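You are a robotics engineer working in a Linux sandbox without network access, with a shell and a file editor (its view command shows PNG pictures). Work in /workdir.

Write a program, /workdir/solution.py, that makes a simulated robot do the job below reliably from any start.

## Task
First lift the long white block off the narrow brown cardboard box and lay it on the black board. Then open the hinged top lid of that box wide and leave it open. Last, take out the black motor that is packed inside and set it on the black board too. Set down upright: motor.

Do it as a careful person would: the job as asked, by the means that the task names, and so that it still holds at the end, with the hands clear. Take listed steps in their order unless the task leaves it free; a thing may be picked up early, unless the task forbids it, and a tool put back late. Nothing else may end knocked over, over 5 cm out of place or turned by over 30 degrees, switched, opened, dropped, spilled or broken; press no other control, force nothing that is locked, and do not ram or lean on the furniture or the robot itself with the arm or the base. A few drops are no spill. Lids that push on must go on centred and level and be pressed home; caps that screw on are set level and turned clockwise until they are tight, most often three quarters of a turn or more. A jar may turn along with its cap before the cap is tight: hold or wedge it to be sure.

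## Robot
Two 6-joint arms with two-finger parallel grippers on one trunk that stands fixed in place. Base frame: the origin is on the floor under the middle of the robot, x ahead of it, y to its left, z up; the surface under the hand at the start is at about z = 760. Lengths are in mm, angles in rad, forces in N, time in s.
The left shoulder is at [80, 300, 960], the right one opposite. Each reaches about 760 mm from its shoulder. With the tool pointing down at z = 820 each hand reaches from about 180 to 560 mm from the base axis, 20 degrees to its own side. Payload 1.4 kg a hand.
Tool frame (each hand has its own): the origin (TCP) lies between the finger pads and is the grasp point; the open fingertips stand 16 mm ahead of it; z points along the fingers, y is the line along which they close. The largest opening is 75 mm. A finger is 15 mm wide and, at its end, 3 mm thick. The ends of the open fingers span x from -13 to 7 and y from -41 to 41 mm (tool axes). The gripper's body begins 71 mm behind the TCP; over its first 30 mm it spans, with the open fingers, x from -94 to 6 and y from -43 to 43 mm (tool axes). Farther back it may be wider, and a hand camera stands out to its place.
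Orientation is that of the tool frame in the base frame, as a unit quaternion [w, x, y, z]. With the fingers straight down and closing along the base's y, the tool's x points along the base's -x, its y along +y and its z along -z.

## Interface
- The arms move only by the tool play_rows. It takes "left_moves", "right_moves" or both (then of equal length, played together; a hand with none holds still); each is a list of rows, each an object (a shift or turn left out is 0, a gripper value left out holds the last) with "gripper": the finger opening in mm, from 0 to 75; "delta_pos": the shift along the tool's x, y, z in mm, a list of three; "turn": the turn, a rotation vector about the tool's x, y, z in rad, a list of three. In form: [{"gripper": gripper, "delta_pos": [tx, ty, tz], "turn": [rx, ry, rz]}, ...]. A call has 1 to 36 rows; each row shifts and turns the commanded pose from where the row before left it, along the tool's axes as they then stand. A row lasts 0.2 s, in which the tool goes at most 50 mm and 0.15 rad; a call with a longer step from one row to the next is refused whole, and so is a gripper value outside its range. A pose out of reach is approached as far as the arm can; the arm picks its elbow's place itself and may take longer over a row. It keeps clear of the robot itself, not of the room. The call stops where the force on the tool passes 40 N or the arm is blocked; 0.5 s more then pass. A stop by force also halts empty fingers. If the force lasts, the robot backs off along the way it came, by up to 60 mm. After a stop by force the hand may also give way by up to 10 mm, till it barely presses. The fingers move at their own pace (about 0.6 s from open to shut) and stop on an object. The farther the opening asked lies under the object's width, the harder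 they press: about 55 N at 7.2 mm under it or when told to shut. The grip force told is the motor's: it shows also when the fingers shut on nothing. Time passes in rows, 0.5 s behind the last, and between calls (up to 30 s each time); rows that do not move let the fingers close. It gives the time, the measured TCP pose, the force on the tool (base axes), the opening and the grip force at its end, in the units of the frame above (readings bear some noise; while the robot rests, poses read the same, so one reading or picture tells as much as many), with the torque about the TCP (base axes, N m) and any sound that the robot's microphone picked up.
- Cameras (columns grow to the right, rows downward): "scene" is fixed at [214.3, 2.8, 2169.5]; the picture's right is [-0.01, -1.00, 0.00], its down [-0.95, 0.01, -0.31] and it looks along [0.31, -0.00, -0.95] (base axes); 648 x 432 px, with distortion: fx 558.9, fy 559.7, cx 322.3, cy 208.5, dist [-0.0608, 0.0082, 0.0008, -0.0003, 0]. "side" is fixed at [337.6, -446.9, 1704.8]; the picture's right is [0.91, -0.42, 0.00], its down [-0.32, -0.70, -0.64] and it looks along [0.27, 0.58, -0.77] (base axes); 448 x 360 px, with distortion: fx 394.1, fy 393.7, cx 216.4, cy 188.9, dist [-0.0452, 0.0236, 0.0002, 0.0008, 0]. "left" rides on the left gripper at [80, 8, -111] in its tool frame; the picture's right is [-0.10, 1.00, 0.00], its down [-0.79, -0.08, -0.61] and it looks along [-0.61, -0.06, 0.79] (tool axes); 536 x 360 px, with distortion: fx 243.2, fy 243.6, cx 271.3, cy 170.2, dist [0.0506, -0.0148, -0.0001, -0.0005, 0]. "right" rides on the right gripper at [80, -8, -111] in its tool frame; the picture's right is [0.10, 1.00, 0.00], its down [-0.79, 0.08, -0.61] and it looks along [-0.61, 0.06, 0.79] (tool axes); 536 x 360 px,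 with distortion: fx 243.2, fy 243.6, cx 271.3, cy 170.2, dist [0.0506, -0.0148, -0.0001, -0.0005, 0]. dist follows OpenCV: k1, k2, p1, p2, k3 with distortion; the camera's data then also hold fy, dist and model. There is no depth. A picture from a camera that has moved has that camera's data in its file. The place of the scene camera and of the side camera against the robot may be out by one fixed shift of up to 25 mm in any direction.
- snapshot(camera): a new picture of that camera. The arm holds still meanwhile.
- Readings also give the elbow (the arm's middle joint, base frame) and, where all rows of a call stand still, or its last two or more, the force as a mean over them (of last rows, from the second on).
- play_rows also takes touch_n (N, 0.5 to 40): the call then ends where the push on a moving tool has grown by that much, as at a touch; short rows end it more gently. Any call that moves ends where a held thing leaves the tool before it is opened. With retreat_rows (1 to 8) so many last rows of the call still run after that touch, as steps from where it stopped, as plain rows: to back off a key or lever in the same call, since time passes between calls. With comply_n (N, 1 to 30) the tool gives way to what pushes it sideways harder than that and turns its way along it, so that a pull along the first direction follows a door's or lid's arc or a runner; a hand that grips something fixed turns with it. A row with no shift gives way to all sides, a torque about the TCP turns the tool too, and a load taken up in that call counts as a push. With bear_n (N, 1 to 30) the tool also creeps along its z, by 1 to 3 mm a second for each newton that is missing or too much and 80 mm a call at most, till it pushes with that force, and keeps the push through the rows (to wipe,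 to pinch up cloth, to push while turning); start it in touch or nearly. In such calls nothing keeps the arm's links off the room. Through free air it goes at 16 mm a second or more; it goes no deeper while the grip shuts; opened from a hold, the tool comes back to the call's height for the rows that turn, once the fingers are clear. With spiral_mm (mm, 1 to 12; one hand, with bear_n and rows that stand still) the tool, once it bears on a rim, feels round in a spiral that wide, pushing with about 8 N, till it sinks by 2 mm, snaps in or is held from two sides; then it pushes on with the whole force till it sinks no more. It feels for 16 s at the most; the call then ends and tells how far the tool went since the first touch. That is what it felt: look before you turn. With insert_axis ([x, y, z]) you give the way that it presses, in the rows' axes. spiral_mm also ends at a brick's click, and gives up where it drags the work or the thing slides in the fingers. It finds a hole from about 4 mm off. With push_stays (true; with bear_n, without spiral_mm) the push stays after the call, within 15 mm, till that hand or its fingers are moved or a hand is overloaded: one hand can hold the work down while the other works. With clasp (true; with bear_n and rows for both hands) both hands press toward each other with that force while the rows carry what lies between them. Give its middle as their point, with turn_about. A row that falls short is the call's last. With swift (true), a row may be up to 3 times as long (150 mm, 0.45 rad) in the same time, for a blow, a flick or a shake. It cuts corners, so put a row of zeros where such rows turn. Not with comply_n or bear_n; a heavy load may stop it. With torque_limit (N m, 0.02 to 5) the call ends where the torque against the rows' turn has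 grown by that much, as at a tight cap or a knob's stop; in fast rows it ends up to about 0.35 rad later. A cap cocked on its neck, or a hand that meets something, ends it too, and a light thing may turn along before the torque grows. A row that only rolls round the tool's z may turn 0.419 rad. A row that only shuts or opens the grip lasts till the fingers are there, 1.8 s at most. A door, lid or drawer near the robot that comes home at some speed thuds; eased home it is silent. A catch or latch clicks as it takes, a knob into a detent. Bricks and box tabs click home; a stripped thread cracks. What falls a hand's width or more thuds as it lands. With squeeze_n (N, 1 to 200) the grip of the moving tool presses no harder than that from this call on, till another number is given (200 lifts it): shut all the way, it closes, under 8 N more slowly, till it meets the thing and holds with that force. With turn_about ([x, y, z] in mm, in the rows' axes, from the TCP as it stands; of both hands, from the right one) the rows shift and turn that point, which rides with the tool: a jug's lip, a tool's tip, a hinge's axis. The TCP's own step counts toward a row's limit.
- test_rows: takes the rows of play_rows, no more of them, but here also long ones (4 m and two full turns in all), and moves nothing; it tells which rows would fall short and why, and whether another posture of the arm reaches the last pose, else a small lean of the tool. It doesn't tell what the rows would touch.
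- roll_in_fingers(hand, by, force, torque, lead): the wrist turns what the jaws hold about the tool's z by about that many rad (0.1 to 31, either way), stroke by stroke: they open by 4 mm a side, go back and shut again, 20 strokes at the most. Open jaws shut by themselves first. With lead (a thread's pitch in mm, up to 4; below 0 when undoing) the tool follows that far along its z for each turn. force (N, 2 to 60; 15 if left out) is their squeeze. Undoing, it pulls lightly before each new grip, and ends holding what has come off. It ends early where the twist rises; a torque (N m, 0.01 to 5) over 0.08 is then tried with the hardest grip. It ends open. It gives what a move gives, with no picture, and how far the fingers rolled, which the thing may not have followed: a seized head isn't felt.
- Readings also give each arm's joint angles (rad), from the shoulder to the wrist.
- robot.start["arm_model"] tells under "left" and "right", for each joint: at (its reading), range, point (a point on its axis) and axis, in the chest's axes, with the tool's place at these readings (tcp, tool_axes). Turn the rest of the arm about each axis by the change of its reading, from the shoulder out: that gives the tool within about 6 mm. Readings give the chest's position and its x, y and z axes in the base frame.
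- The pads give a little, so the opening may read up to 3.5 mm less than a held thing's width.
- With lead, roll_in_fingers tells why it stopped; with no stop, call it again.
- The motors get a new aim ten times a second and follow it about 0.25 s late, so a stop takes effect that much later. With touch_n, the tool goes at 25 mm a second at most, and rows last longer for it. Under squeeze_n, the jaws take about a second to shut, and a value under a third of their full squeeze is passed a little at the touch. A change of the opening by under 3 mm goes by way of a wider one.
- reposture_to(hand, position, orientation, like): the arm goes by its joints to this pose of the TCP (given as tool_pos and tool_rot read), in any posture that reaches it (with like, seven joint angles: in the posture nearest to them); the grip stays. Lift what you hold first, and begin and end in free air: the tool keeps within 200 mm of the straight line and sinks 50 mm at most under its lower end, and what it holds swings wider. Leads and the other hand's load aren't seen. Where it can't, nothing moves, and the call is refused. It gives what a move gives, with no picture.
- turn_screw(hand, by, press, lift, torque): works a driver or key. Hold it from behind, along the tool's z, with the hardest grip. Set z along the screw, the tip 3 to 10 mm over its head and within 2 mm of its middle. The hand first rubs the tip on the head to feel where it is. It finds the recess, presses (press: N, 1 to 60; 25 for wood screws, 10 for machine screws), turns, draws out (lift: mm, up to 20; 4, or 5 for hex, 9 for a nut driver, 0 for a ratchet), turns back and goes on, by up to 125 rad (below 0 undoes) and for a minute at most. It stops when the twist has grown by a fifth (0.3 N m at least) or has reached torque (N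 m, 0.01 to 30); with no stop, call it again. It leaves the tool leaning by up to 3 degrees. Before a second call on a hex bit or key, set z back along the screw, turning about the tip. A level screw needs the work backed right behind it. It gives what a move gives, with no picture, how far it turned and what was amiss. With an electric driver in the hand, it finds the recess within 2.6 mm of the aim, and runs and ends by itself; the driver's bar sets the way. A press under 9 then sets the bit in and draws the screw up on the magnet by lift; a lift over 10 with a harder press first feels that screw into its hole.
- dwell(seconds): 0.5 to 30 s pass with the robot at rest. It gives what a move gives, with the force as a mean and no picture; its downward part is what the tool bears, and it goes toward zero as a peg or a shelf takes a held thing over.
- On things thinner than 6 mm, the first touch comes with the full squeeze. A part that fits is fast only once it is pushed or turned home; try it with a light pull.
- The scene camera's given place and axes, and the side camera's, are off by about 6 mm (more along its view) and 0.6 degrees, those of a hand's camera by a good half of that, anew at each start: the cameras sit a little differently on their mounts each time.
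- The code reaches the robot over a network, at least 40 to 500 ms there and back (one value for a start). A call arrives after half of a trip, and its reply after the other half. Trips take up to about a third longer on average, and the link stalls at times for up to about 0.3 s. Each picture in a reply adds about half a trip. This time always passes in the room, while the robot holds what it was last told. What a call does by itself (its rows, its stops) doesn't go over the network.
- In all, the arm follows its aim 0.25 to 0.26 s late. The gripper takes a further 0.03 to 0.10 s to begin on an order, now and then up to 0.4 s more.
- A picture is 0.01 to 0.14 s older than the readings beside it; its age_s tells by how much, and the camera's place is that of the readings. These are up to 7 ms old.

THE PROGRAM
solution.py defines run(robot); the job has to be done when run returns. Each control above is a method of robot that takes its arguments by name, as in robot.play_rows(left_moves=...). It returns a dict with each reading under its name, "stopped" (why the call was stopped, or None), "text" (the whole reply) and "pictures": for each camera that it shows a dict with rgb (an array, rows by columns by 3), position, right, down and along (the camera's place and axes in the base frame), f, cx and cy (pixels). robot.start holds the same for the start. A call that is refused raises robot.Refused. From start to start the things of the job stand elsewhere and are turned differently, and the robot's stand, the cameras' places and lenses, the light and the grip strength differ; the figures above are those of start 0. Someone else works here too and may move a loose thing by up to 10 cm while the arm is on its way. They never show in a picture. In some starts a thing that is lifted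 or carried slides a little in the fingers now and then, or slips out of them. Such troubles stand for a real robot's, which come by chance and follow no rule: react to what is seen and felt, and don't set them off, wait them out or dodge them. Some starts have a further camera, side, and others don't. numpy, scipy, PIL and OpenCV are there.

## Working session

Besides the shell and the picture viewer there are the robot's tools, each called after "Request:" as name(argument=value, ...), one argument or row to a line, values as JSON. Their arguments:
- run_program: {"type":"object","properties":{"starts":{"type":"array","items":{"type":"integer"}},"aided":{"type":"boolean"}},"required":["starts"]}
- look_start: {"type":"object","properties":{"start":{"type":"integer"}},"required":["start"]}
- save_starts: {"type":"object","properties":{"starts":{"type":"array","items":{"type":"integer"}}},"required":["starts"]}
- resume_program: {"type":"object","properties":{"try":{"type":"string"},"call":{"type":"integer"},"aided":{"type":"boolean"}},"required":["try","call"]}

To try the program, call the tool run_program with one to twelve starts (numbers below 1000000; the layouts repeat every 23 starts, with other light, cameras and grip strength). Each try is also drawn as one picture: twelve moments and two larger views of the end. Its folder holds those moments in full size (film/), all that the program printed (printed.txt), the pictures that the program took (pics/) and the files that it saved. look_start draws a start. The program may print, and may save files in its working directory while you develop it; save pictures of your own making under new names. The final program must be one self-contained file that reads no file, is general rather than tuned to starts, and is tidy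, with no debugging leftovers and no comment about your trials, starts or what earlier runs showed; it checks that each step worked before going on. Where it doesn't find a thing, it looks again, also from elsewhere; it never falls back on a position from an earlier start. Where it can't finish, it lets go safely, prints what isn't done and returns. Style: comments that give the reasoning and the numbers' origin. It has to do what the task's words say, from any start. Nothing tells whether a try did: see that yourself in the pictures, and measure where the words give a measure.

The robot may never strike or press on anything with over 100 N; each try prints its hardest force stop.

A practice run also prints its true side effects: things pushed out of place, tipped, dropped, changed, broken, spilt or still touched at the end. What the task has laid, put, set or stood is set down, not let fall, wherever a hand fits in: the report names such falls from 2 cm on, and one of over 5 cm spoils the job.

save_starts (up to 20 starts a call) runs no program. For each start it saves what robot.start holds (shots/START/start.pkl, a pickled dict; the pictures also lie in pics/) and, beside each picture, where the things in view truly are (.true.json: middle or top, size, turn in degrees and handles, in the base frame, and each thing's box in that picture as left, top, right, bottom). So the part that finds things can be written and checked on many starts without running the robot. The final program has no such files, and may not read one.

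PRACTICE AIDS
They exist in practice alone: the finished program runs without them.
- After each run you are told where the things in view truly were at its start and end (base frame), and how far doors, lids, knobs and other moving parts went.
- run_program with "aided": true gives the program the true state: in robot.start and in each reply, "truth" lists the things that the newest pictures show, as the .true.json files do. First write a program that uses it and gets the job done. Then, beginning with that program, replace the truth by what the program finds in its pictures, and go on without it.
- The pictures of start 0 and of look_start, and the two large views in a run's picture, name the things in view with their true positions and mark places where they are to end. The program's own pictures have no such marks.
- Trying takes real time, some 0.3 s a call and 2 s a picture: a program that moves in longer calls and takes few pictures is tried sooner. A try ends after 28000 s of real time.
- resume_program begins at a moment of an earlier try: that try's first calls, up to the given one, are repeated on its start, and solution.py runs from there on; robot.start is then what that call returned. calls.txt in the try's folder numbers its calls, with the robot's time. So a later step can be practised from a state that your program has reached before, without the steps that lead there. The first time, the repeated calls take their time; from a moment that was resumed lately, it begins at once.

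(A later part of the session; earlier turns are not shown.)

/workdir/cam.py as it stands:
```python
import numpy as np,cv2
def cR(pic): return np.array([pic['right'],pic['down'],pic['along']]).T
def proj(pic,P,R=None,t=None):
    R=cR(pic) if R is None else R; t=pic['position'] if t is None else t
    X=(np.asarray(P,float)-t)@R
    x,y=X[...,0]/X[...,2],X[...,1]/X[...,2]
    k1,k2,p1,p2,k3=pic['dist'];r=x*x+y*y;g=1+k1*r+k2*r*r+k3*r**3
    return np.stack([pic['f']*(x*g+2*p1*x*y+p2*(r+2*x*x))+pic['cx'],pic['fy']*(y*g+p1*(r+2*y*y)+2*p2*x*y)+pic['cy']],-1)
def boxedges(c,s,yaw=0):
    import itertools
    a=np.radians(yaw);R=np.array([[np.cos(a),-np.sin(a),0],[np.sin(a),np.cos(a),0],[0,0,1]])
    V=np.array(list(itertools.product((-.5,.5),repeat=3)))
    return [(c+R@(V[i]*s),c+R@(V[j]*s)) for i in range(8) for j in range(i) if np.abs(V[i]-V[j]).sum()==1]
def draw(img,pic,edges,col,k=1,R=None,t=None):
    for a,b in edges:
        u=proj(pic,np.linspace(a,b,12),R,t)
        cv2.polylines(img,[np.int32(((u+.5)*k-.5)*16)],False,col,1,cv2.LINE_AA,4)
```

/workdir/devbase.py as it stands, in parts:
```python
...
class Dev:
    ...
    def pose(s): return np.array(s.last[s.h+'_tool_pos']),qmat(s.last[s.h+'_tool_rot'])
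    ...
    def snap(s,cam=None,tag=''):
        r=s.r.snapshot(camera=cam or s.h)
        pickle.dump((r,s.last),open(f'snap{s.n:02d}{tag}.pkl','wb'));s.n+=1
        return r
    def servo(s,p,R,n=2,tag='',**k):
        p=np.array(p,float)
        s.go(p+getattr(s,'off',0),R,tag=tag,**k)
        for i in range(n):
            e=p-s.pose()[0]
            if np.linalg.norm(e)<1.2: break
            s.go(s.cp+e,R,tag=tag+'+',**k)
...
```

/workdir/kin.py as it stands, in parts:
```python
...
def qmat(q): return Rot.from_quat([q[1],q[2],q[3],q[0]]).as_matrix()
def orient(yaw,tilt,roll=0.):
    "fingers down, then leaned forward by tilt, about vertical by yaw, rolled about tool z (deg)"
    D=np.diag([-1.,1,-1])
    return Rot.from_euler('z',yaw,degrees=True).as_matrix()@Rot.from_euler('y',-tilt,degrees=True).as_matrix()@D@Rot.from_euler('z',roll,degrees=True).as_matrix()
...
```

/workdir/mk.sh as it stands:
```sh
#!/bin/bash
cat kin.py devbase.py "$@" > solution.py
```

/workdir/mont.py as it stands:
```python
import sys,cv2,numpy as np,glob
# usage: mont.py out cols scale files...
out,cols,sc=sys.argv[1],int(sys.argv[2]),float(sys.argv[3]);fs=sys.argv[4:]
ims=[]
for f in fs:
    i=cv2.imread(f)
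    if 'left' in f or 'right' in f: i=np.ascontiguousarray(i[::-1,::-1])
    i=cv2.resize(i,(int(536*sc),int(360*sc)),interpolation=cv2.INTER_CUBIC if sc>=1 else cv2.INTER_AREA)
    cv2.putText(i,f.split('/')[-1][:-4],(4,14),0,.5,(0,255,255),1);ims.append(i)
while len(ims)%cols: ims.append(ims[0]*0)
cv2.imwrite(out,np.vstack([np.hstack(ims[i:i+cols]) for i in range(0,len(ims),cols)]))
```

Request:
run_program(
  starts=[0],
  aided=true,
)

```text
start 0: the program ran to its end; ended at 28 s after 31 calls; force stops 0; side effects: white block was let fall 2 cm into its place; picture: runs/004_start0/film.png
truly, at the start (base frame, mm): white block middle [592.0, 156.0, 883.0]; black board middle [515.0, -78.0, 768.0], turned -170.0 degrees; cardboard box lid middle [588.0, 160.0, 874.0], turned to -0.0 degrees (shut 0.0, open 150.0); yellow sticky flag middle [524.0, -318.0, 760.0], turned 138.0 degrees; flat usb plug middle [466.0, 456.0, 764.0], turned -5.0 degrees; small screwdriver middle [563.0, -394.0, 767.0], turned -53.0 degrees; usb lead middle [616.0, 304.0, 764.0]; cardboard box middle [591.0, 160.0, 816.0], turned 90.0 degrees; data plug middle [562.0, 456.0, 764.0], turned 30.0 degrees; eraser middle [450.0, -520.0, 766.0], turned -110.0 degrees; sticky note pad middle [610.0, -439.0, 769.0], turned -70.0 degrees; yellow sticky flag middle [513.0, -42.0, 779.0], turned 101.0 degrees; yellow pencil middle [664.0, -426.0, 764.0], turned -92.0 degrees; yellow sticky flag middle [518.0, 24.0, 777.0], turned 8.0 degrees; data lead middle [717.0, 243.0, 766.0]; jog button middle [630.0, 570.0, 803.0], slid to -0.0 (shut 0.0, open 3.0)
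truly, at the end (base frame, mm): white block middle [423.0, -18.0, 785.0]; black board middle [515.0, -78.0, 768.0], turned -170.0 degrees; cardboard box lid middle [588.0, 160.0, 874.0], turned to -0.0 degrees (shut 0.0, open 150.0); yellow sticky flag middle [524.0, -318.0, 760.0], turned 138.0 degrees; cardboard box middle [591.0, 160.0, 816.0], turned 90.0 degrees; yellow sticky flag middle [518.0, 24.0, 777.0], turned 8.0 degrees; small screwdriver middle [563.0, -394.0, 767.0], turned -53.0 degrees; yellow sticky flag middle [513.0, -42.0, 779.0], turned 101.0 degrees; eraser middle [450.0, -520.0, 766.0], turned -110.0 degrees; sticky note pad middle [610.0, -439.0, 769.0], turned -70.0 degrees; usb lead middle [616.0, 304.0, 764.0]; yellow pencil middle [664.0, -426.0, 764.0], turned -92.0 degrees; data lead middle [717.0, 243.0, 766.0]; flat usb plug middle [466.0, 456.0, 764.0], turned -5.0 degrees; data plug middle [562.0, 456.0, 764.0], turned 30.0 degrees; yellow jar lid middle [711.0, -494.0, 844.0], turned -90.0 degrees
truly, parts that move: cardboard box lid turns from 0 (shut) to 150 (open) degrees: -0 at the start, -0 to -0 on the way, -0 at the end; jog button slides from 0 (shut) to 3 (open) mm: -0 at the start, -0 to -0 on the way, -0 at the end; self test button slides from 0 (shut) to 2 (open) mm: -0 at the start, -0 to -0 on the way, -0 at the end; home button slides from 0 (shut) to 2 (open) mm: -0 at the start, -0 to -0 on the way, -0 at the end; clear button slides from 0 (shut) to 2 (open) mm: -0 at the start, -0 to -0 on the way, -0 at the end; control box power switch turns from -9 (shut) to 9 (open) degrees: 9 at the start, 9 to 9 on the way, 9 at the end
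.2] dp [ 0.6 -0.3  6.2] dR [-0.67 -0.03 -0.22] F [0.1, 0.7, 1.9] op 16.4 15.6 stop None []
low+ t 21.1 pos [419.7 -30.  830.1] dp [ 0.3 -0.3  6.3] dR [-0.64  0.07 -0.23] F [0.3, 0.1, 3.2] op 16.4 16.0 stop None []
    {'name': 'white block', 'centre': [424.0, -22.0, 814.0], 'corners': [[476.0, -51.0, 808.0], [389.0, 25.0, 814.0], [373.0, 7.0, 821.0], [460.0, -69.0, 823.0]], 'top_z': 826.0}
touch t 22.5 pos [417.6 -28.1 825. ] dp [-1.8  1.6 51.2] dR [ 0.02  0.49 -0.2 ] F [-3.3, 4.0, -0.5] op 16.3 16.0 stop stopped in row 2 (left hand): the force on the tool changed by as much as was asked; the commanded pose now lies on the row's line, as far along as the tool got []
    {'name': 'white block', 'centre': [422.0, -20.0, 809.0], 'corners': [[474.0, -49.0, 803.0], [386.0, 27.0, 809.0], [371.0, 9.0, 809.0], [458.0, -68.0, 817.0]], 'top_z': 820.0}
time: 22.5
left_tool_pos: [417.6, -28.1, 825.0]
left_tool_rot: [0.255, 0.33, 0.904, -0.096]
left_ft_force: [-3.3, 4.0, -0.5]
left_moment: [-0.1, -0.02, -0.04]
left_opening: 16.3
left_grasp_force: 16.0
left_joint angles: [0.745, 0.628, 0.0, 1.681, 0.279, 1.588, 0.04]
left_elbow: [189.4, 180.9, 1172.5]
right_tool_pos: [397.4, -298.5, 884.4]
right_tool_rot: [0.001, -0.002, 1.0, 0.003]
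right_ft_force: [-0.5, -0.1, 1.0]
right_moment: [-0.02, -0.03, -0.02]
right_opening: 75.2
right_grasp_force: 0.1
right_joint angles: [0.002, 0.466, 0.0, 1.63, 1.044, 1.566, -0.003]
right_elbow: [199.2, -301.3, 1194.5]
left joints allow a turn about the tool's z of: [2.094, -2.094]
chest position: [0.1, -0.0, 960.3]
chest axes: [[1.0, 0.0, 0.0], [0.0, 1.0, 0.0], [0.0, 0.0, 1.0]]
stopped in row 2 (left hand): the force on the tool changed by as much as was asked; the commanded pose now lies on the row's line, as far along as the tool got
grip t 23.9 pos [417.7 -28.2 825.3] dp [ 0.1 -0.1  0.3] dR [0. 0. 0.] F [0.7, 0.0, 0.4] op 50.1 0.1 stop None []
    {'name': 'white block', 'centre': [423.0, -18.0, 785.0], 'corners': [[475.0, -49.0, 785.0], [388.0, 30.0, 785.0], [372.0, 12.0, 785.0], [459.0, -67.0, 785.0]], 'top_z': 793.0}
up t 25.6 pos [415.9 -28.  939.3] dp [-1.7  0.1 -5.7] dR [ 0.62  0.54 -0.03] F [-1.8, 3.5, -3.3] op 50.1 0.1 stop None []
front t 27.6 pos [439.5 154.7 931.7] dp [-0.5 -5.3  1.7] dR [-0.02 -0.13 -0.36] F [1.2, -1.4, 0.4] op 50.1 0.1 stop None []
    {'name': 'white block', 'centre': [423.0, -18.0, 785.0], 'corners': [[475.0, -49.0, 785.0], [388.0, 30.0, 785.0], [372.0, 12.0, 785.0], [459.0, -67.0, 785.0]], 'top_z': 793.0}
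```

```bash
cd /workdir; head -24 runs/004_start0/printed.txt | cut -c1-260; cat runs/004_start0/calls.txt | tr '\n' ';'; python3 mont.py v/a.png 3 1 $(ls runs/004_start0/pics/*left.png | tail -9)
```

```text
up t 1.4 pos [398.7 299.6 975.3] dp [-1.3 -0.4 -4.7] dR [ 0.13  0.94 -0.22] F [-2.1, -0.4, -2.7] op 75.0 0.0 stop None []
pre t 3.7 pos [566.3 169.7 951.8] dp [-3.7  3.7  1.8] dR [0.02 0.12 0.6 ] F [-9.5, 1.9, -3.6] op 50.0 0.1 stop None []
pre+ t 4.5 pos [571.6 164.7 950.2] dp [-2.1  2.4  2. ] dR [-0.08 -0.26  0.22] F [-6.9, 1.9, -1.7] op 50.0 0.1 stop None []
pre+ t 5.3 pos [571.7 164.9 950.4] dp [-0.4  1.3  2.4] dR [-0.1  -0.37  0.23] F [-5.0, 1.8, -0.9] op 50.0 0.1 stop None []
pre2 t 6.6 pos [587.3 160.  919.6] dp [-2.7  3.   4.6] dR [ 0.05 -0.18  0.24] F [-11.8, 3.3, -1.9] op 50.0 0.1 stop None []
pre2+ t 7.4 pos [588.6 157.7 913.3] dp [-4.1  3.7  2.9] dR [0.08 0.19 0.  ] F [-6.5, 2.0, -1.0] op 50.0 0.0 stop None []
pre2+ t 8.3 pos [593.  155.2 915.3] dp [-1.1  1.9  3.2] dR [-0.18 -0.5  -0.04] F [-13.5, 3.5, -2.8] op 50.0 0.1 stop None []
down t 9.9 pos [595.4 153.9 903.3] dp [1.3 0.6 9.2] dR [-0.25 -0.85 -0.04] F [1.4, -0.9, 1.7] op 50.0 0.0 stop None []
grip t 13.2 pos [594.5 153.2 898.6] dp [ 0.4 -0.1  4.5] dR [-0.05 -0.41 -0.01] F [-2.5, 1.2, 0.3] op 19.2 13.5 stop None []
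lift t 16.0 pos [592.2 153.3 943.5] dp [-1.9  0.  -0.6] dR [ 0.08  0.04 -0.12] F [-9.5, 2.1, -2.9] op 16.4 16.1 stop None []
    {'name': 'white block', 'centre': [590.0, 157.0, 928.0], 'corners': [[648.0, 144.0, 922.0], [543.0, 193.0, 929.0], [532.0, 171.0, 936.0], [638.0, 121.0, 936.0]], 'top_z': 940.0}
    {'name': 'cardboard box lid', 'centre': [588.0, 160.0, 874.0], 'handles': [[498.0, 160.0, 874.0]], 'moves': 'turns', 'axis': [0.0, 1.0, 0.0], 'pivot': [689.0, 160.0, 874.0], 'now': -0.0, 'shut_open': [0.0, 150.0]}
    {'name': 'cardboard box', 'centre': [591.0, 160.0, 816.0], 'size': [71.0, 196.0, 113.0], 'yaw': 90.0, 'tilt': 0, 'foot_top_z': [760.0, 873.0]}
over t 18.6 pos [440.3  20.4 924.5] dp [ 0.3  0.4 -5.5] dR [ 0.37  0.9  -0.  ] F [-0.2, 0.1, -0.2] op 16.4 16.0 stop None []
low t 20.2 pos [420.6 -30.3 836.2] dp [ 0.6 -0.3  6.2] dR [-0.67 -0.03 -0.22] F [0.1, 0.7, 1.9] op 16.4 15.6 stop None []
low+ t 21.1 pos [419.7 -30.  830.1] dp [ 0.3 -0.3  6.3] dR [-0.64  0.07 -0.23] F [0.3, 0.1, 3.2] op 16.4 16.0 stop None []
    {'name': 'white block', 'centre': [424.0, -22.0, 814.0], 'corners': [[476.0, -51.0, 808.0], [389.0, 25.0, 814.0], [373.0, 7.0, 821.0], [460.0, -69.0, 823.0]], 'top_z': 826.0}
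touch t 22.5 pos [417.6 -28.1 825. ] dp [-1.8  1.6 51.2] dR [ 0.02  0.49 -0.2 ] F [-3.3, 4.0, -0.5] op 16.3 16.0 stop stopped in row 2 (left hand): the force on the tool changed by as much as was asked; the commanded pose now lies on the row's line, as far alo
    {'name': 'white block', 'centre': [422.0, -20.0, 809.0], 'corners': [[474.0, -49.0, 803.0], [386.0, 27.0, 809.0], [371.0, 9.0, 809.0], [458.0, -68.0, 817.0]], 'top_z': 820.0}
time: 22.5
left_tool_pos: [417.6, -28.1, 825.0]
left_tool_rot: [0.255, 0.33, 0.904, -0.096]
left_ft_force: [-3.3, 4.0, -0.5]
left_moment: [-0.1, -0.02, -0.04]
1 1.4 s play_rows;2 3.7 s play_rows;3 4.5 s play_rows;4 5.3 s play_rows;5 5.5 s snapshot;6 6.6 s play_rows;7 7.4 s play_rows;8 8.3 s play_rows;9 8.4 s snapshot;10 9.9 s play_rows;11 10.1 s snapshot;12 13.2 s play_rows;13 13.3 s snapshot;14 16.0 s play_rows;15 16.1 s snapshot;16 16.3 s snapshot;17 18.6 s play_rows;18 18.8 s snapshot;19 20.2 s play_rows;20 21.1 s play_rows;21 21.2 s snapshot;22 21.4 s snapshot;23 22.5 s play_rows;24 22.6 s snapshot;25 22.8 s snapshot;26 23.9 s play_rows;27 24.1 s snapshot;28 25.6 s play_rows;29 27.6 s play_rows;30 27.8 s snapshot;31 27.9 s snapshot;
```

View /workdir/v/a.png

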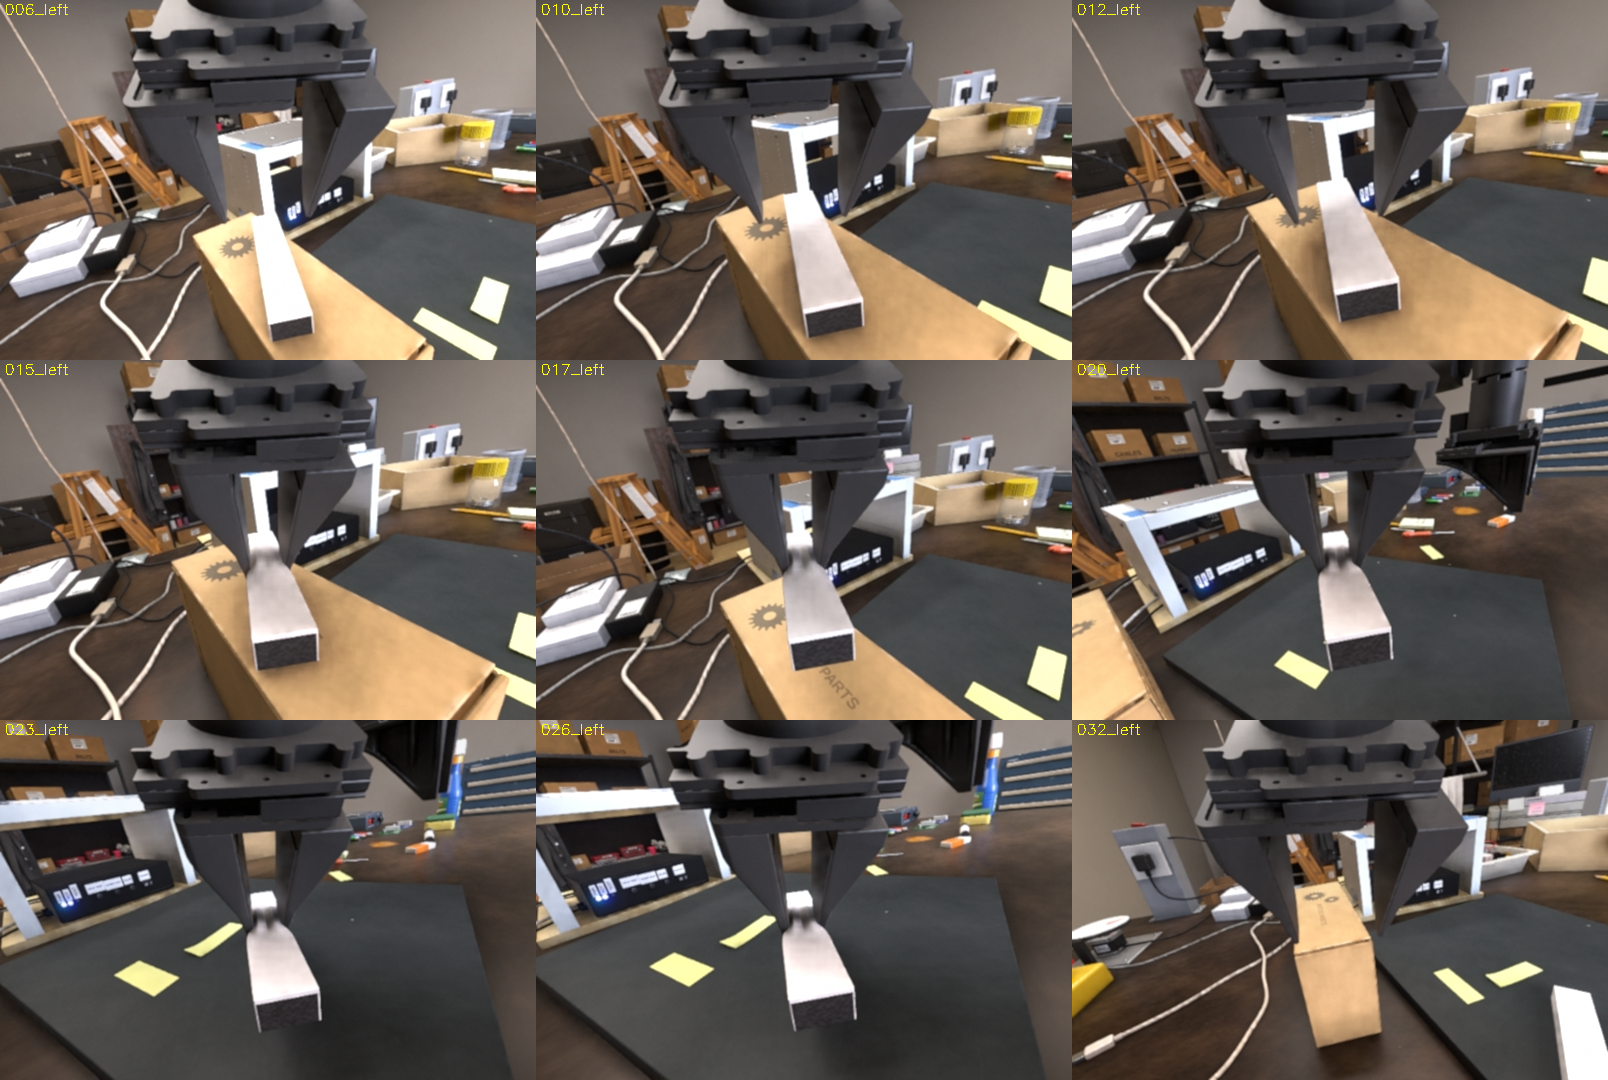

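```bash
cd /workdir; cat > e3.py <<'E'
def run(robot):
    d=Dev(robot)
    d.servo([520,160,910],orient(0,0),tag='a',grip=75); d.snap()
    d.servo([550,160,905],orient(0,15),tag='a'); d.snap()
    d.servo([500,160,900],orient(0,25),tag='a'); d.snap()
    d.servo([470,230,930],orient(-60,30),tag='a')
    d.servo([470,180,900],orient(-80,30),tag='a'); d.snap()
    d.servo([440,170,880],orient(-70,45),tag='a'); d.snap()
    d.servo([440,160,865],orient(-50,65),tag='a'); d.snap()
E
./mk.sh e3.py
```

```text
(no output)
```

Request:
resume_program(
  try="004_start0",
  call=31,
  aided=true,
)

```text
start 0: the program ran to its end; ended at 52 s after 27 calls; force stops 0; side effects: carton is still touched; picture: runs/005_start0/film.png
truly, at the start (base frame, mm): white block middle [592.0, 156.0, 883.0]; black board middle [515.0, -78.0, 768.0], turned -170.0 degrees; cardboard box lid middle [588.0, 160.0, 874.0], turned to -0.0 degrees (shut 0.0, open 150.0); yellow sticky flag middle [524.0, -318.0, 760.0], turned 138.0 degrees; flat usb plug middle [466.0, 456.0, 764.0], turned -5.0 degrees; small screwdriver middle [563.0, -394.0, 767.0], turned -53.0 degrees; usb lead middle [616.0, 304.0, 764.0]; cardboard box middle [591.0, 160.0, 816.0], turned 90.0 degrees; data plug middle [562.0, 456.0, 764.0], turned 30.0 degrees; eraser middle [450.0, -520.0, 766.0], turned -110.0 degrees; sticky note pad middle [610.0, -439.0, 769.0], turned -70.0 degrees; yellow sticky flag middle [513.0, -42.0, 779.0], turned 101.0 degrees; yellow pencil middle [664.0, -426.0, 764.0], turned -92.0 degrees; yellow sticky flag middle [518.0, 24.0, 777.0], turned 8.0 degrees; data lead middle [717.0, 243.0, 766.0]; jog button middle [630.0, 570.0, 803.0], slid to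 -0.0 (shut 0.0, open 3.0)
truly, at the end (base frame, mm): white block middle [423.0, -19.0, 785.0]; black board middle [515.0, -78.0, 768.0], turned -170.0 degrees; cardboard box lid middle [585.0, 160.0, 874.0], turned to -0.0 degrees (shut 0.0, open 150.0); cardboard box middle [589.0, 160.0, 816.0], turned 90.0 degrees; yellow sticky flag middle [518.0, 24.0, 777.0], turned 8.0 degrees; yellow sticky flag middle [524.0, -318.0, 760.0], turned 138.0 degrees; yellow sticky flag middle [513.0, -42.0, 779.0], turned 101.0 degrees; small screwdriver middle [563.0, -394.0, 767.0], turned -53.0 degrees; usb lead middle [616.0, 304.0, 764.0]; eraser middle [450.0, -520.0, 766.0], turned -110.0 degrees; driver bit middle [629.0, -398.0, 763.0], turned -88.0 degrees; sticky note pad middle [610.0, -439.0, 769.0], turned -70.0 degrees; data lead middle [717.0, 243.0, 766.0]; flat usb plug middle [466.0, 456.0, 764.0], turned -5.0 degrees; yellow pencil middle [664.0, -426.0, 764.0], turned -92.0 degrees; data plug middle [562.0, 456.0, 764.0], turned 30.0 degrees
truly, parts that move: cardboard box lid turns from 0 (shut) to 150 (open) degrees: -0 at the start, -0 to -0 on the way, -0 at the end; jog button slides from 0 (shut) to 3 (open) mm: -0 at the start, -0 to -0 on the way, -0 at the end; self test button slides from 0 (shut) to 2 (open) mm: -0 at the start, -0 to -0 on the way, -0 at the end; home button slides from 0 (shut) to 2 (open) mm: -0 at the start, -0 to -0 on the way, -0 at the end; clear button slides from 0 (shut) to 2 (open) mm: -0 at the start, -0 to -0 on the way, -0 at the end; control box power switch turns from -9 (shut) to 9 (open) degrees: 9 at the start, 9 to 9 on the way, 9 at the end
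74.6 0.1 stop None []
a+ t 30.3 pos [506.  163.7 897.6] dp [-10.1   1.5  -0.8] dR [ 0.11 -4.24  0.57] F [12.3, -3.7, 0.7] op 74.6 0.1 stop None []
a+ t 31.1 pos [534.4 156.4 917.6] dp [ 4.3 -2.1  6.8] dR [ -1.84 -10.68   0.69] F [-12.8, 3.0, -3.5] op 74.6 0.2 stop None []
a t 32.5 pos [534.8 163.8 904. ] dp [-15.2   3.8  -1. ] dR [-0.67 -4.34  0.72] F [9.7, -1.8, 2.1] op 74.6 0.1 stop None []
a+ t 33.4 pos [546.7 160.6 911. ] dp [-18.5   4.4   5. ] dR [-0.92 -4.92  0.8 ] F [-8.3, 3.9, -1.9] op 74.6 0.0 stop None []
a+ t 34.2 pos [551.3 159.8 905.9] dp [-17.2   4.2   5.9] dR [-0.92 -4.92  0.8 ] F [0.0, -0.4, -0.6] op 74.6 0.0 stop None []
a t 35.7 pos [485.  162.9 893.2] dp [-15.    2.9  -6.8] dR [-0.46 -4.66  0.48] F [8.2, -1.9, 0.2] op 74.6 0.1 stop None []
a+ t 36.5 pos [497.1 159.8 908.1] dp [-17.9   2.7   1.3] dR [-0.71 -5.63  0.55] F [-5.6, 1.9, -0.5] op 74.6 0.1 stop None []
a+ t 37.5 pos [498.  160.9 897.7] dp [-19.9   3.6  -1. ] dR [-0.35 -4.66  0.51] F [-4.0, 1.0, 0.1] op 74.6 0.1 stop None []
a t 40.3 pos [448.2 233.5 916.7] dp [-21.8   3.5 -13.3] dR [ 0.23 -3.85  0.75] F [5.5, -0.7, 0.0] op 74.6 0.1 stop None []
a+ t 41.1 pos [470.2 230.1 939.7] dp [-21.6   3.6  -3.6] dR [ 0.01 -5.39  0.74] F [-7.1, 0.0, -2.0] op 74.6 0.1 stop None []
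a+ t 42.0 pos [472.7 229.7 933.2] dp [-18.9   3.3  -0.4] dR [-0.04 -5.53  0.61] F [1.4, 0.1, 1.9] op 74.6 0.1 stop None []
a t 43.2 pos [456.2 185.6 899.8] dp [-13.8   5.6  -0.2] dR [ 0.01 -5.83  0.89] F [-1.5, 0.2, 1.4] op 74.6 0.0 stop None []
a+ t 44.0 pos [465.1 181.5 895.8] dp [-18.7   7.1  -4.4] dR [ 0.19 -4.93  0.74] F [-5.6, 0.6, -1.1] op 74.6 0.0 stop None []
a+ t 44.9 pos [470.9 179.3 901. ] dp [-17.8   6.4  -3.4] dR [ 0.04 -5.33  0.59] F [-5.4, 1.3, -0.9] op 74.6 0.1 stop None []
a t 46.3 pos [447.4 171.8 887.8] dp [7.4 1.8 7.8] dR [ -0.02 -10.56   0.  ] F [5.9, -0.4, 1.5] op 74.7 0.5 stop None []
a+ t 47.1 pos [444.5 171.2 884.2] dp [11.9  3.  12. ] dR [ -0.43 -11.71   0.03] F [3.5, 0.4, 3.1] op 74.7 0.5 stop None []
a+ t 48.0 pos [444.1 170.8 882.6] dp [16.   3.8 14.6] dR [ -0.61 -12.53   0.11] F [3.4, 2.9, 4.7] op 74.7 1.2 stop None []
a t 49.8 pos [428.6 162.8 860.2] dp [-11.4   2.8  -4.8] dR [-0.55 -5.35  0.18] F [0.7, 0.4, 3.7] op 74.6 0.1 stop None []
a+ t 50.7 pos [435.5 160.7 863.1] dp [-15.9   3.5  -6.7] dR [-0.38 -5.15  0.08] F [-1.9, -0.5, -0.7] op 74.6 0.1 stop None []
a+ t 51.6 pos [440.7 160.  866.5] dp [-15.2   3.5  -5.2] dR [-0.4  -5.42  0.15] F [-3.9, 0.9, 1.4] op 74.6 0.0 stop None []
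```

```bash
cd /workdir; python3 mont.py v/a.png 3 1.1 $(ls runs/005_start0/pics/*left.png | tail -6)
```

```text
(no output)
```

View /workdir/v/a.png

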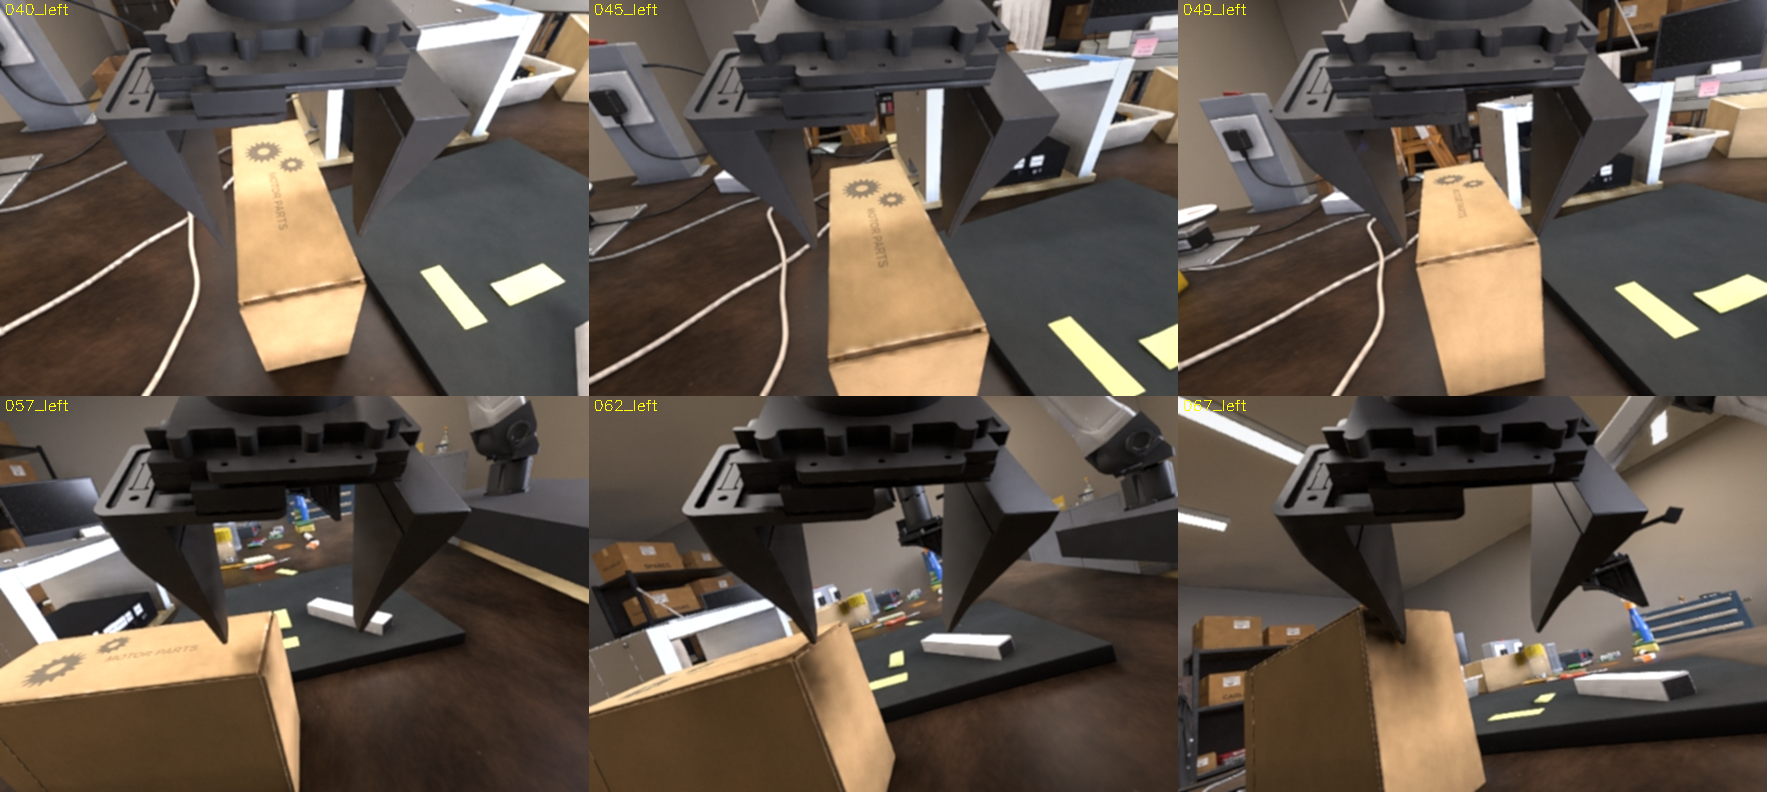

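```bash
cd /workdir; python3 -c "
import cv2,numpy as np
def c(n,x,y,w=160,h=100,k=5):
    i=cv2.imread(f'runs/005_start0/pics/{n:03d}_left.png')[::-1,::-1]
    return cv2.resize(i[y:y+h,x:x+w],None,fx=k,fy=k,interpolation=cv2.INTER_CUBIC)
cv2.imwrite('v/a.png',np.vstack([np.hstack([c(45,210,260),c(57,160,180)]),np.hstack([c(62,120,180),c(67,110,170)])]))
"
```

```text
(no output)
```

View /workdir/v/a.png

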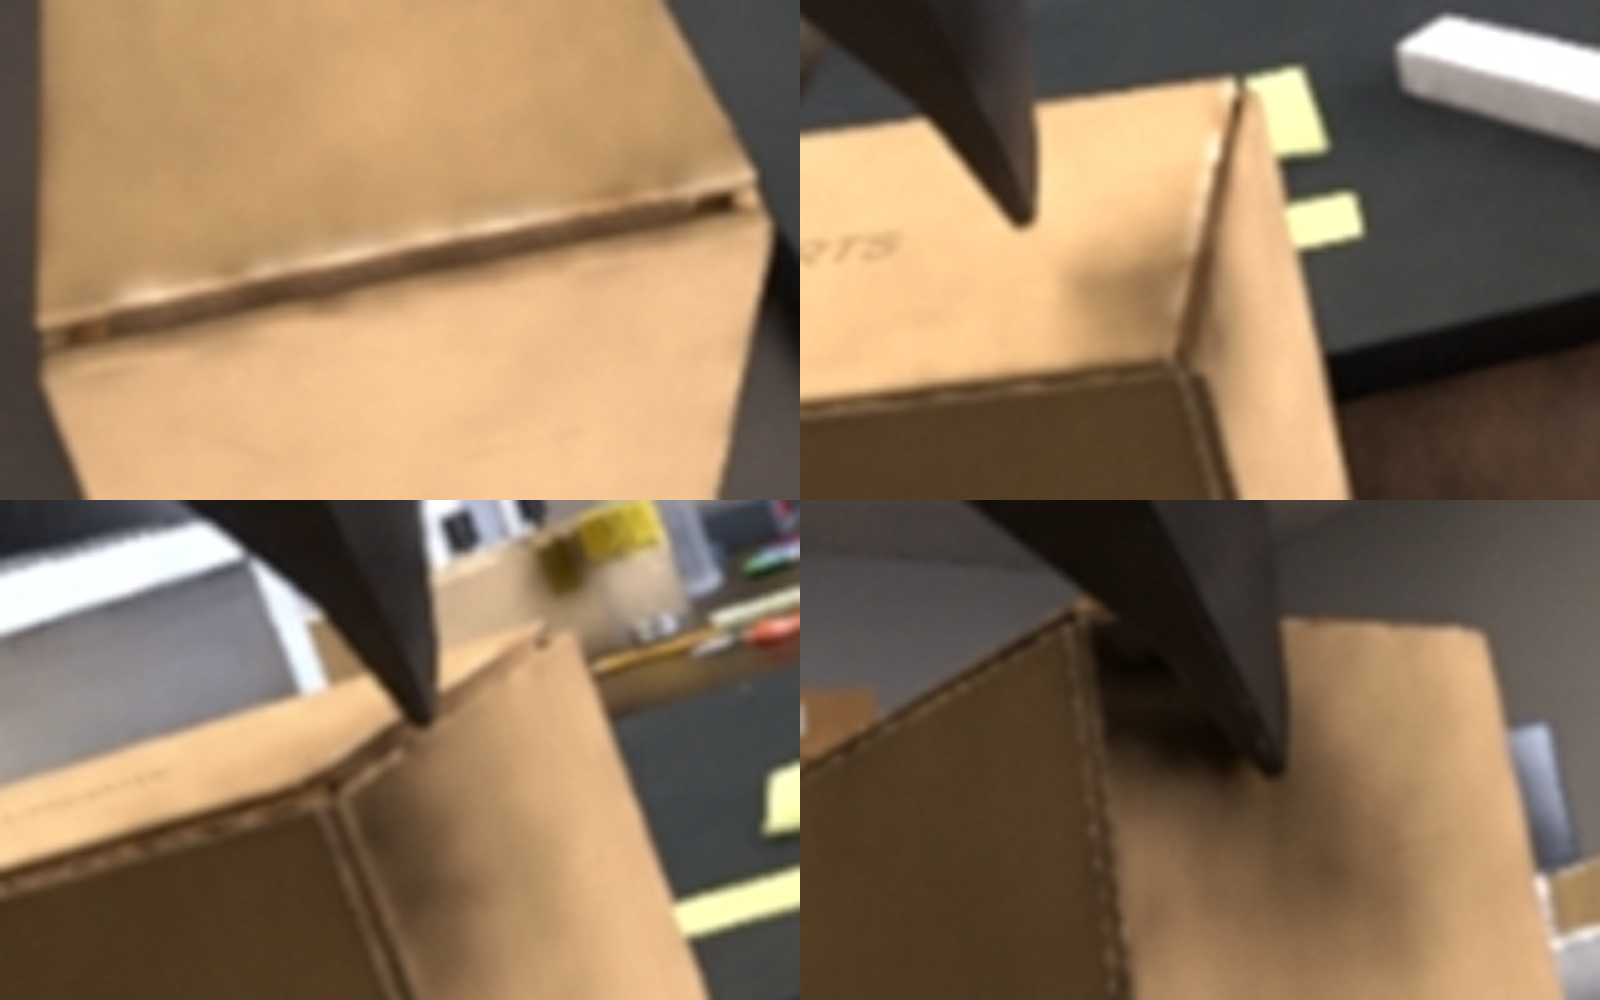

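```bash
cd /workdir
python3 - <<'E'
import pickle,cv2,numpy as np
# gripper silhouettes over starts, left camera
ims=[]
for s in (0,1,2,3,5,8):
    st=pickle.load(open(f'/workdir/shots/{s}/start.pkl','rb'))
    p=st['pictures']['left'];ims.append(np.ascontiguousarray(p['rgb'][::-1,::-1,::-1]))
    from kin import *
    R=qmat(st['left_tool_rot']);t=np.array(st['left_tool_pos'])
    print(s,p['rgb'].shape,p['f'],p['cx'],p['cy'],p['dist'],np.round(R.T@(p['position']-t),1),np.round(R.T@p['along'],3),np.round(R.T@p['right'],3))
cv2.imwrite('/workdir/v/a.png',np.vstack([np.hstack(ims[:3]),np.hstack(ims[3:])]))
E
```

```text
0 (360, 536, 3) 243.2 271.3 170.2 [ 0.0506 -0.0148 -0.0001 -0.0005  0.    ] [  80.9    8.2 -111.2] [-0.609 -0.059  0.791] [-0.097  0.995 -0.   ]
1 (360, 536, 3) 243.2 271.3 170.2 [ 0.0506 -0.0148 -0.0001 -0.0005  0.    ] [  82.5    8.6 -109.6] [-0.609 -0.061  0.791] [-0.096  0.995  0.003]
2 (360, 536, 3) 243.2 271.3 170.2 [ 0.0506 -0.0148 -0.0001 -0.0005  0.    ] [  80.     8.  -110.7] [-0.61  -0.059  0.79 ] [-0.097  0.995 -0.001]
3 (360, 536, 3) 243.2 271.3 170.2 [ 0.0506 -0.0148 -0.0001 -0.0005  0.    ] [  80.1    8.  -111.3] [-0.609 -0.063  0.791] [-0.1    0.995  0.002]
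5 (360, 536, 3) 243.2 271.3 170.2 [ 0.0506 -0.0148 -0.0001 -0.0005  0.    ] [  81.     8.  -111.5] [-0.608 -0.059  0.792] [-0.098  0.995 -0.001]
8 (360, 536, 3) 243.2 271.3 170.2 [ 0.0506 -0.0148 -0.0001 -0.0005  0.    ] [  80.     7.9 -111.1] [-0.609 -0.061  0.791] [-0.098  0.995  0.001]
```

View /workdir/v/a.png

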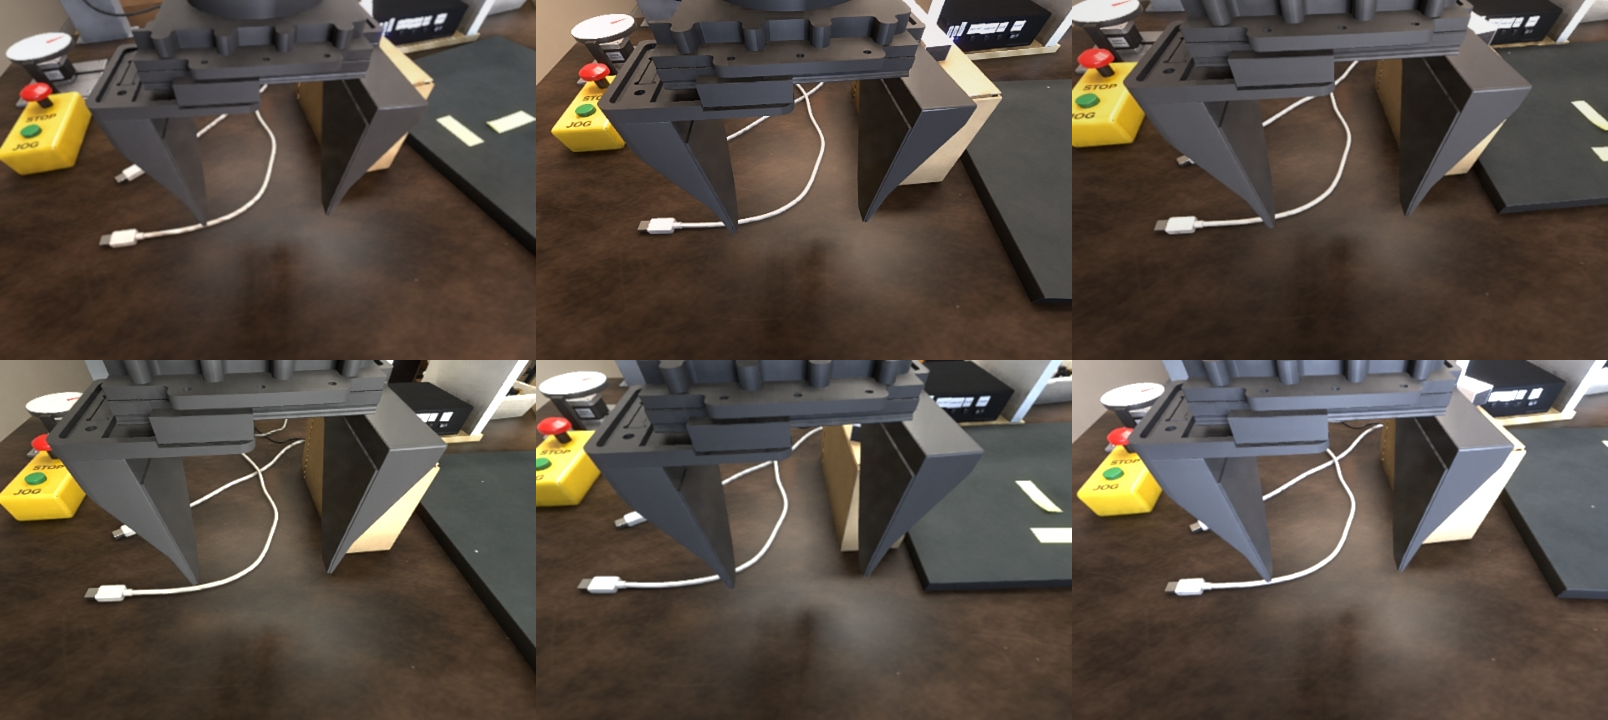

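```bash
cd /workdir; cat > devbase.py <<'E'
import pickle
np.set_printoptions(precision=2,suppress=True,linewidth=200)
class Dev:
    def __init__(s,robot,hand='left'):
        s.r=robot;s.h=hand;s.last=robot.start;s.n=0;s.log=[];s.quiet=False
    def pose(s): return np.array(s.last[s.h+'_tool_pos']),qmat(s.last[s.h+'_tool_rot'])
    def rows(s,p,R,step=30,turn=.12,grip=None,p0=None,R0=None):
        if p0 is None: p0,R0=s.pose()
        p=np.array(p,float)
        rv=Rot.from_matrix(R0.T@R).as_rotvec()
        n=max(1,int(np.ceil(max(np.linalg.norm(p-p0)/step,np.linalg.norm(rv)/turn))))
        out=[]
        for i in range(n):
            Ri=R0@Rot.from_rotvec(rv*i/n).as_matrix()
            row={'delta_pos':list(map(float,Ri.T@(p-p0)/n)),'turn':list(map(float,rv/n))}
            if grip is not None: row['gripper']=grip
            out.append(row)
        return out
    def play(s,rows,**k):
        s.last=s.r.play_rows(**{s.h+'_moves':rows},**k);s.log.append((rows,k,{a:b for a,b in s.last.items() if a!='pictures'}));return s.last
    def show(s,tag='',p1=None,R1=None):
        if s.quiet: return
        p,R=s.pose();h=s.h
        e='' if p1 is None else f'err {p-p1} {np.degrees(Rot.from_matrix(R@R1.T).as_rotvec())}'
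        print(tag,'t',s.last['time'],'pos',p,e,'F',s.last[h+'_ft_force'],'op',s.last[h+'_opening'],s.last[h+'_grasp_force'],s.last['stopped'] or '')
    def go(s,p,R,step=30,turn=.12,grip=None,tag='',**k):
        rows=s.rows(p,R,step,turn,grip)
        while rows:
            s.play(rows[:36],**k);rows=rows[36:]
        s.show(tag,np.array(p,float),R)
    def by(s,d,**k):
        p,R=s.pose();s.go(p+d,R,**k)
    def snap(s,cam=None,tag=''):
        r=s.r.snapshot(camera=cam or s.h)
        pickle.dump((r,s.last),open(f'snap{s.n:02d}{tag}.pkl','wb'));s.n+=1
        return r
    def servo(s,p,R,n=2,tag='',tol=1.2,**k):
        p=np.array(p,float)
        for i in range(n+1):
            s.go(p,R,tag=tag,**k)
            if np.linalg.norm(p-s.pose()[0])<tol: break
    def grip(s,g,**k):
        s.play([{'gripper':g}],**k);s.show('grip')
    def truth(s,*names):
        r=s.r.snapshot(camera='scene')
        for t in r.get('truth',[]):
            if any(n in t['name'] for n in names): print('   ',t)
    def save(s): pickle.dump(s.log,open('log.pkl','wb'))
E
cat > e4.py <<'E'
def run(robot):
    d=Dev(robot);d.quiet=True
    T={t['name']:t for t in robot.start['truth']}
    y=T['cardboard box']['centre'][1]
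    d.go([420,300,1000],orient(0,20))
    d.go([480,300,1080],orient(0,85));d.snap()
    for g in (50,25,0):
        d.grip(g);d.snap()
    d.go([480,y,1010],orient(0,15),grip=75);d.snap()
    d.go([520,y,960],orient(0,20));d.snap()
    d.go([560,y,940],orient(0,30));d.snap()
    d.go([500,y,920],orient(0,25));d.snap()
    d.go([520,y,930],orient(0,25))
    for ax in (1,2,0):
        e=np.eye(3)[ax]
        for sg in (1,1,1,1,-1,-1,-1,-1,-1,-1,1,1):
            d.by(3*sg*e)
    d.go([430,y-120,1020],orient(-35,10));d.snap()
    d.save()
E
./mk.sh e4.py
```

```text
(no output)
```

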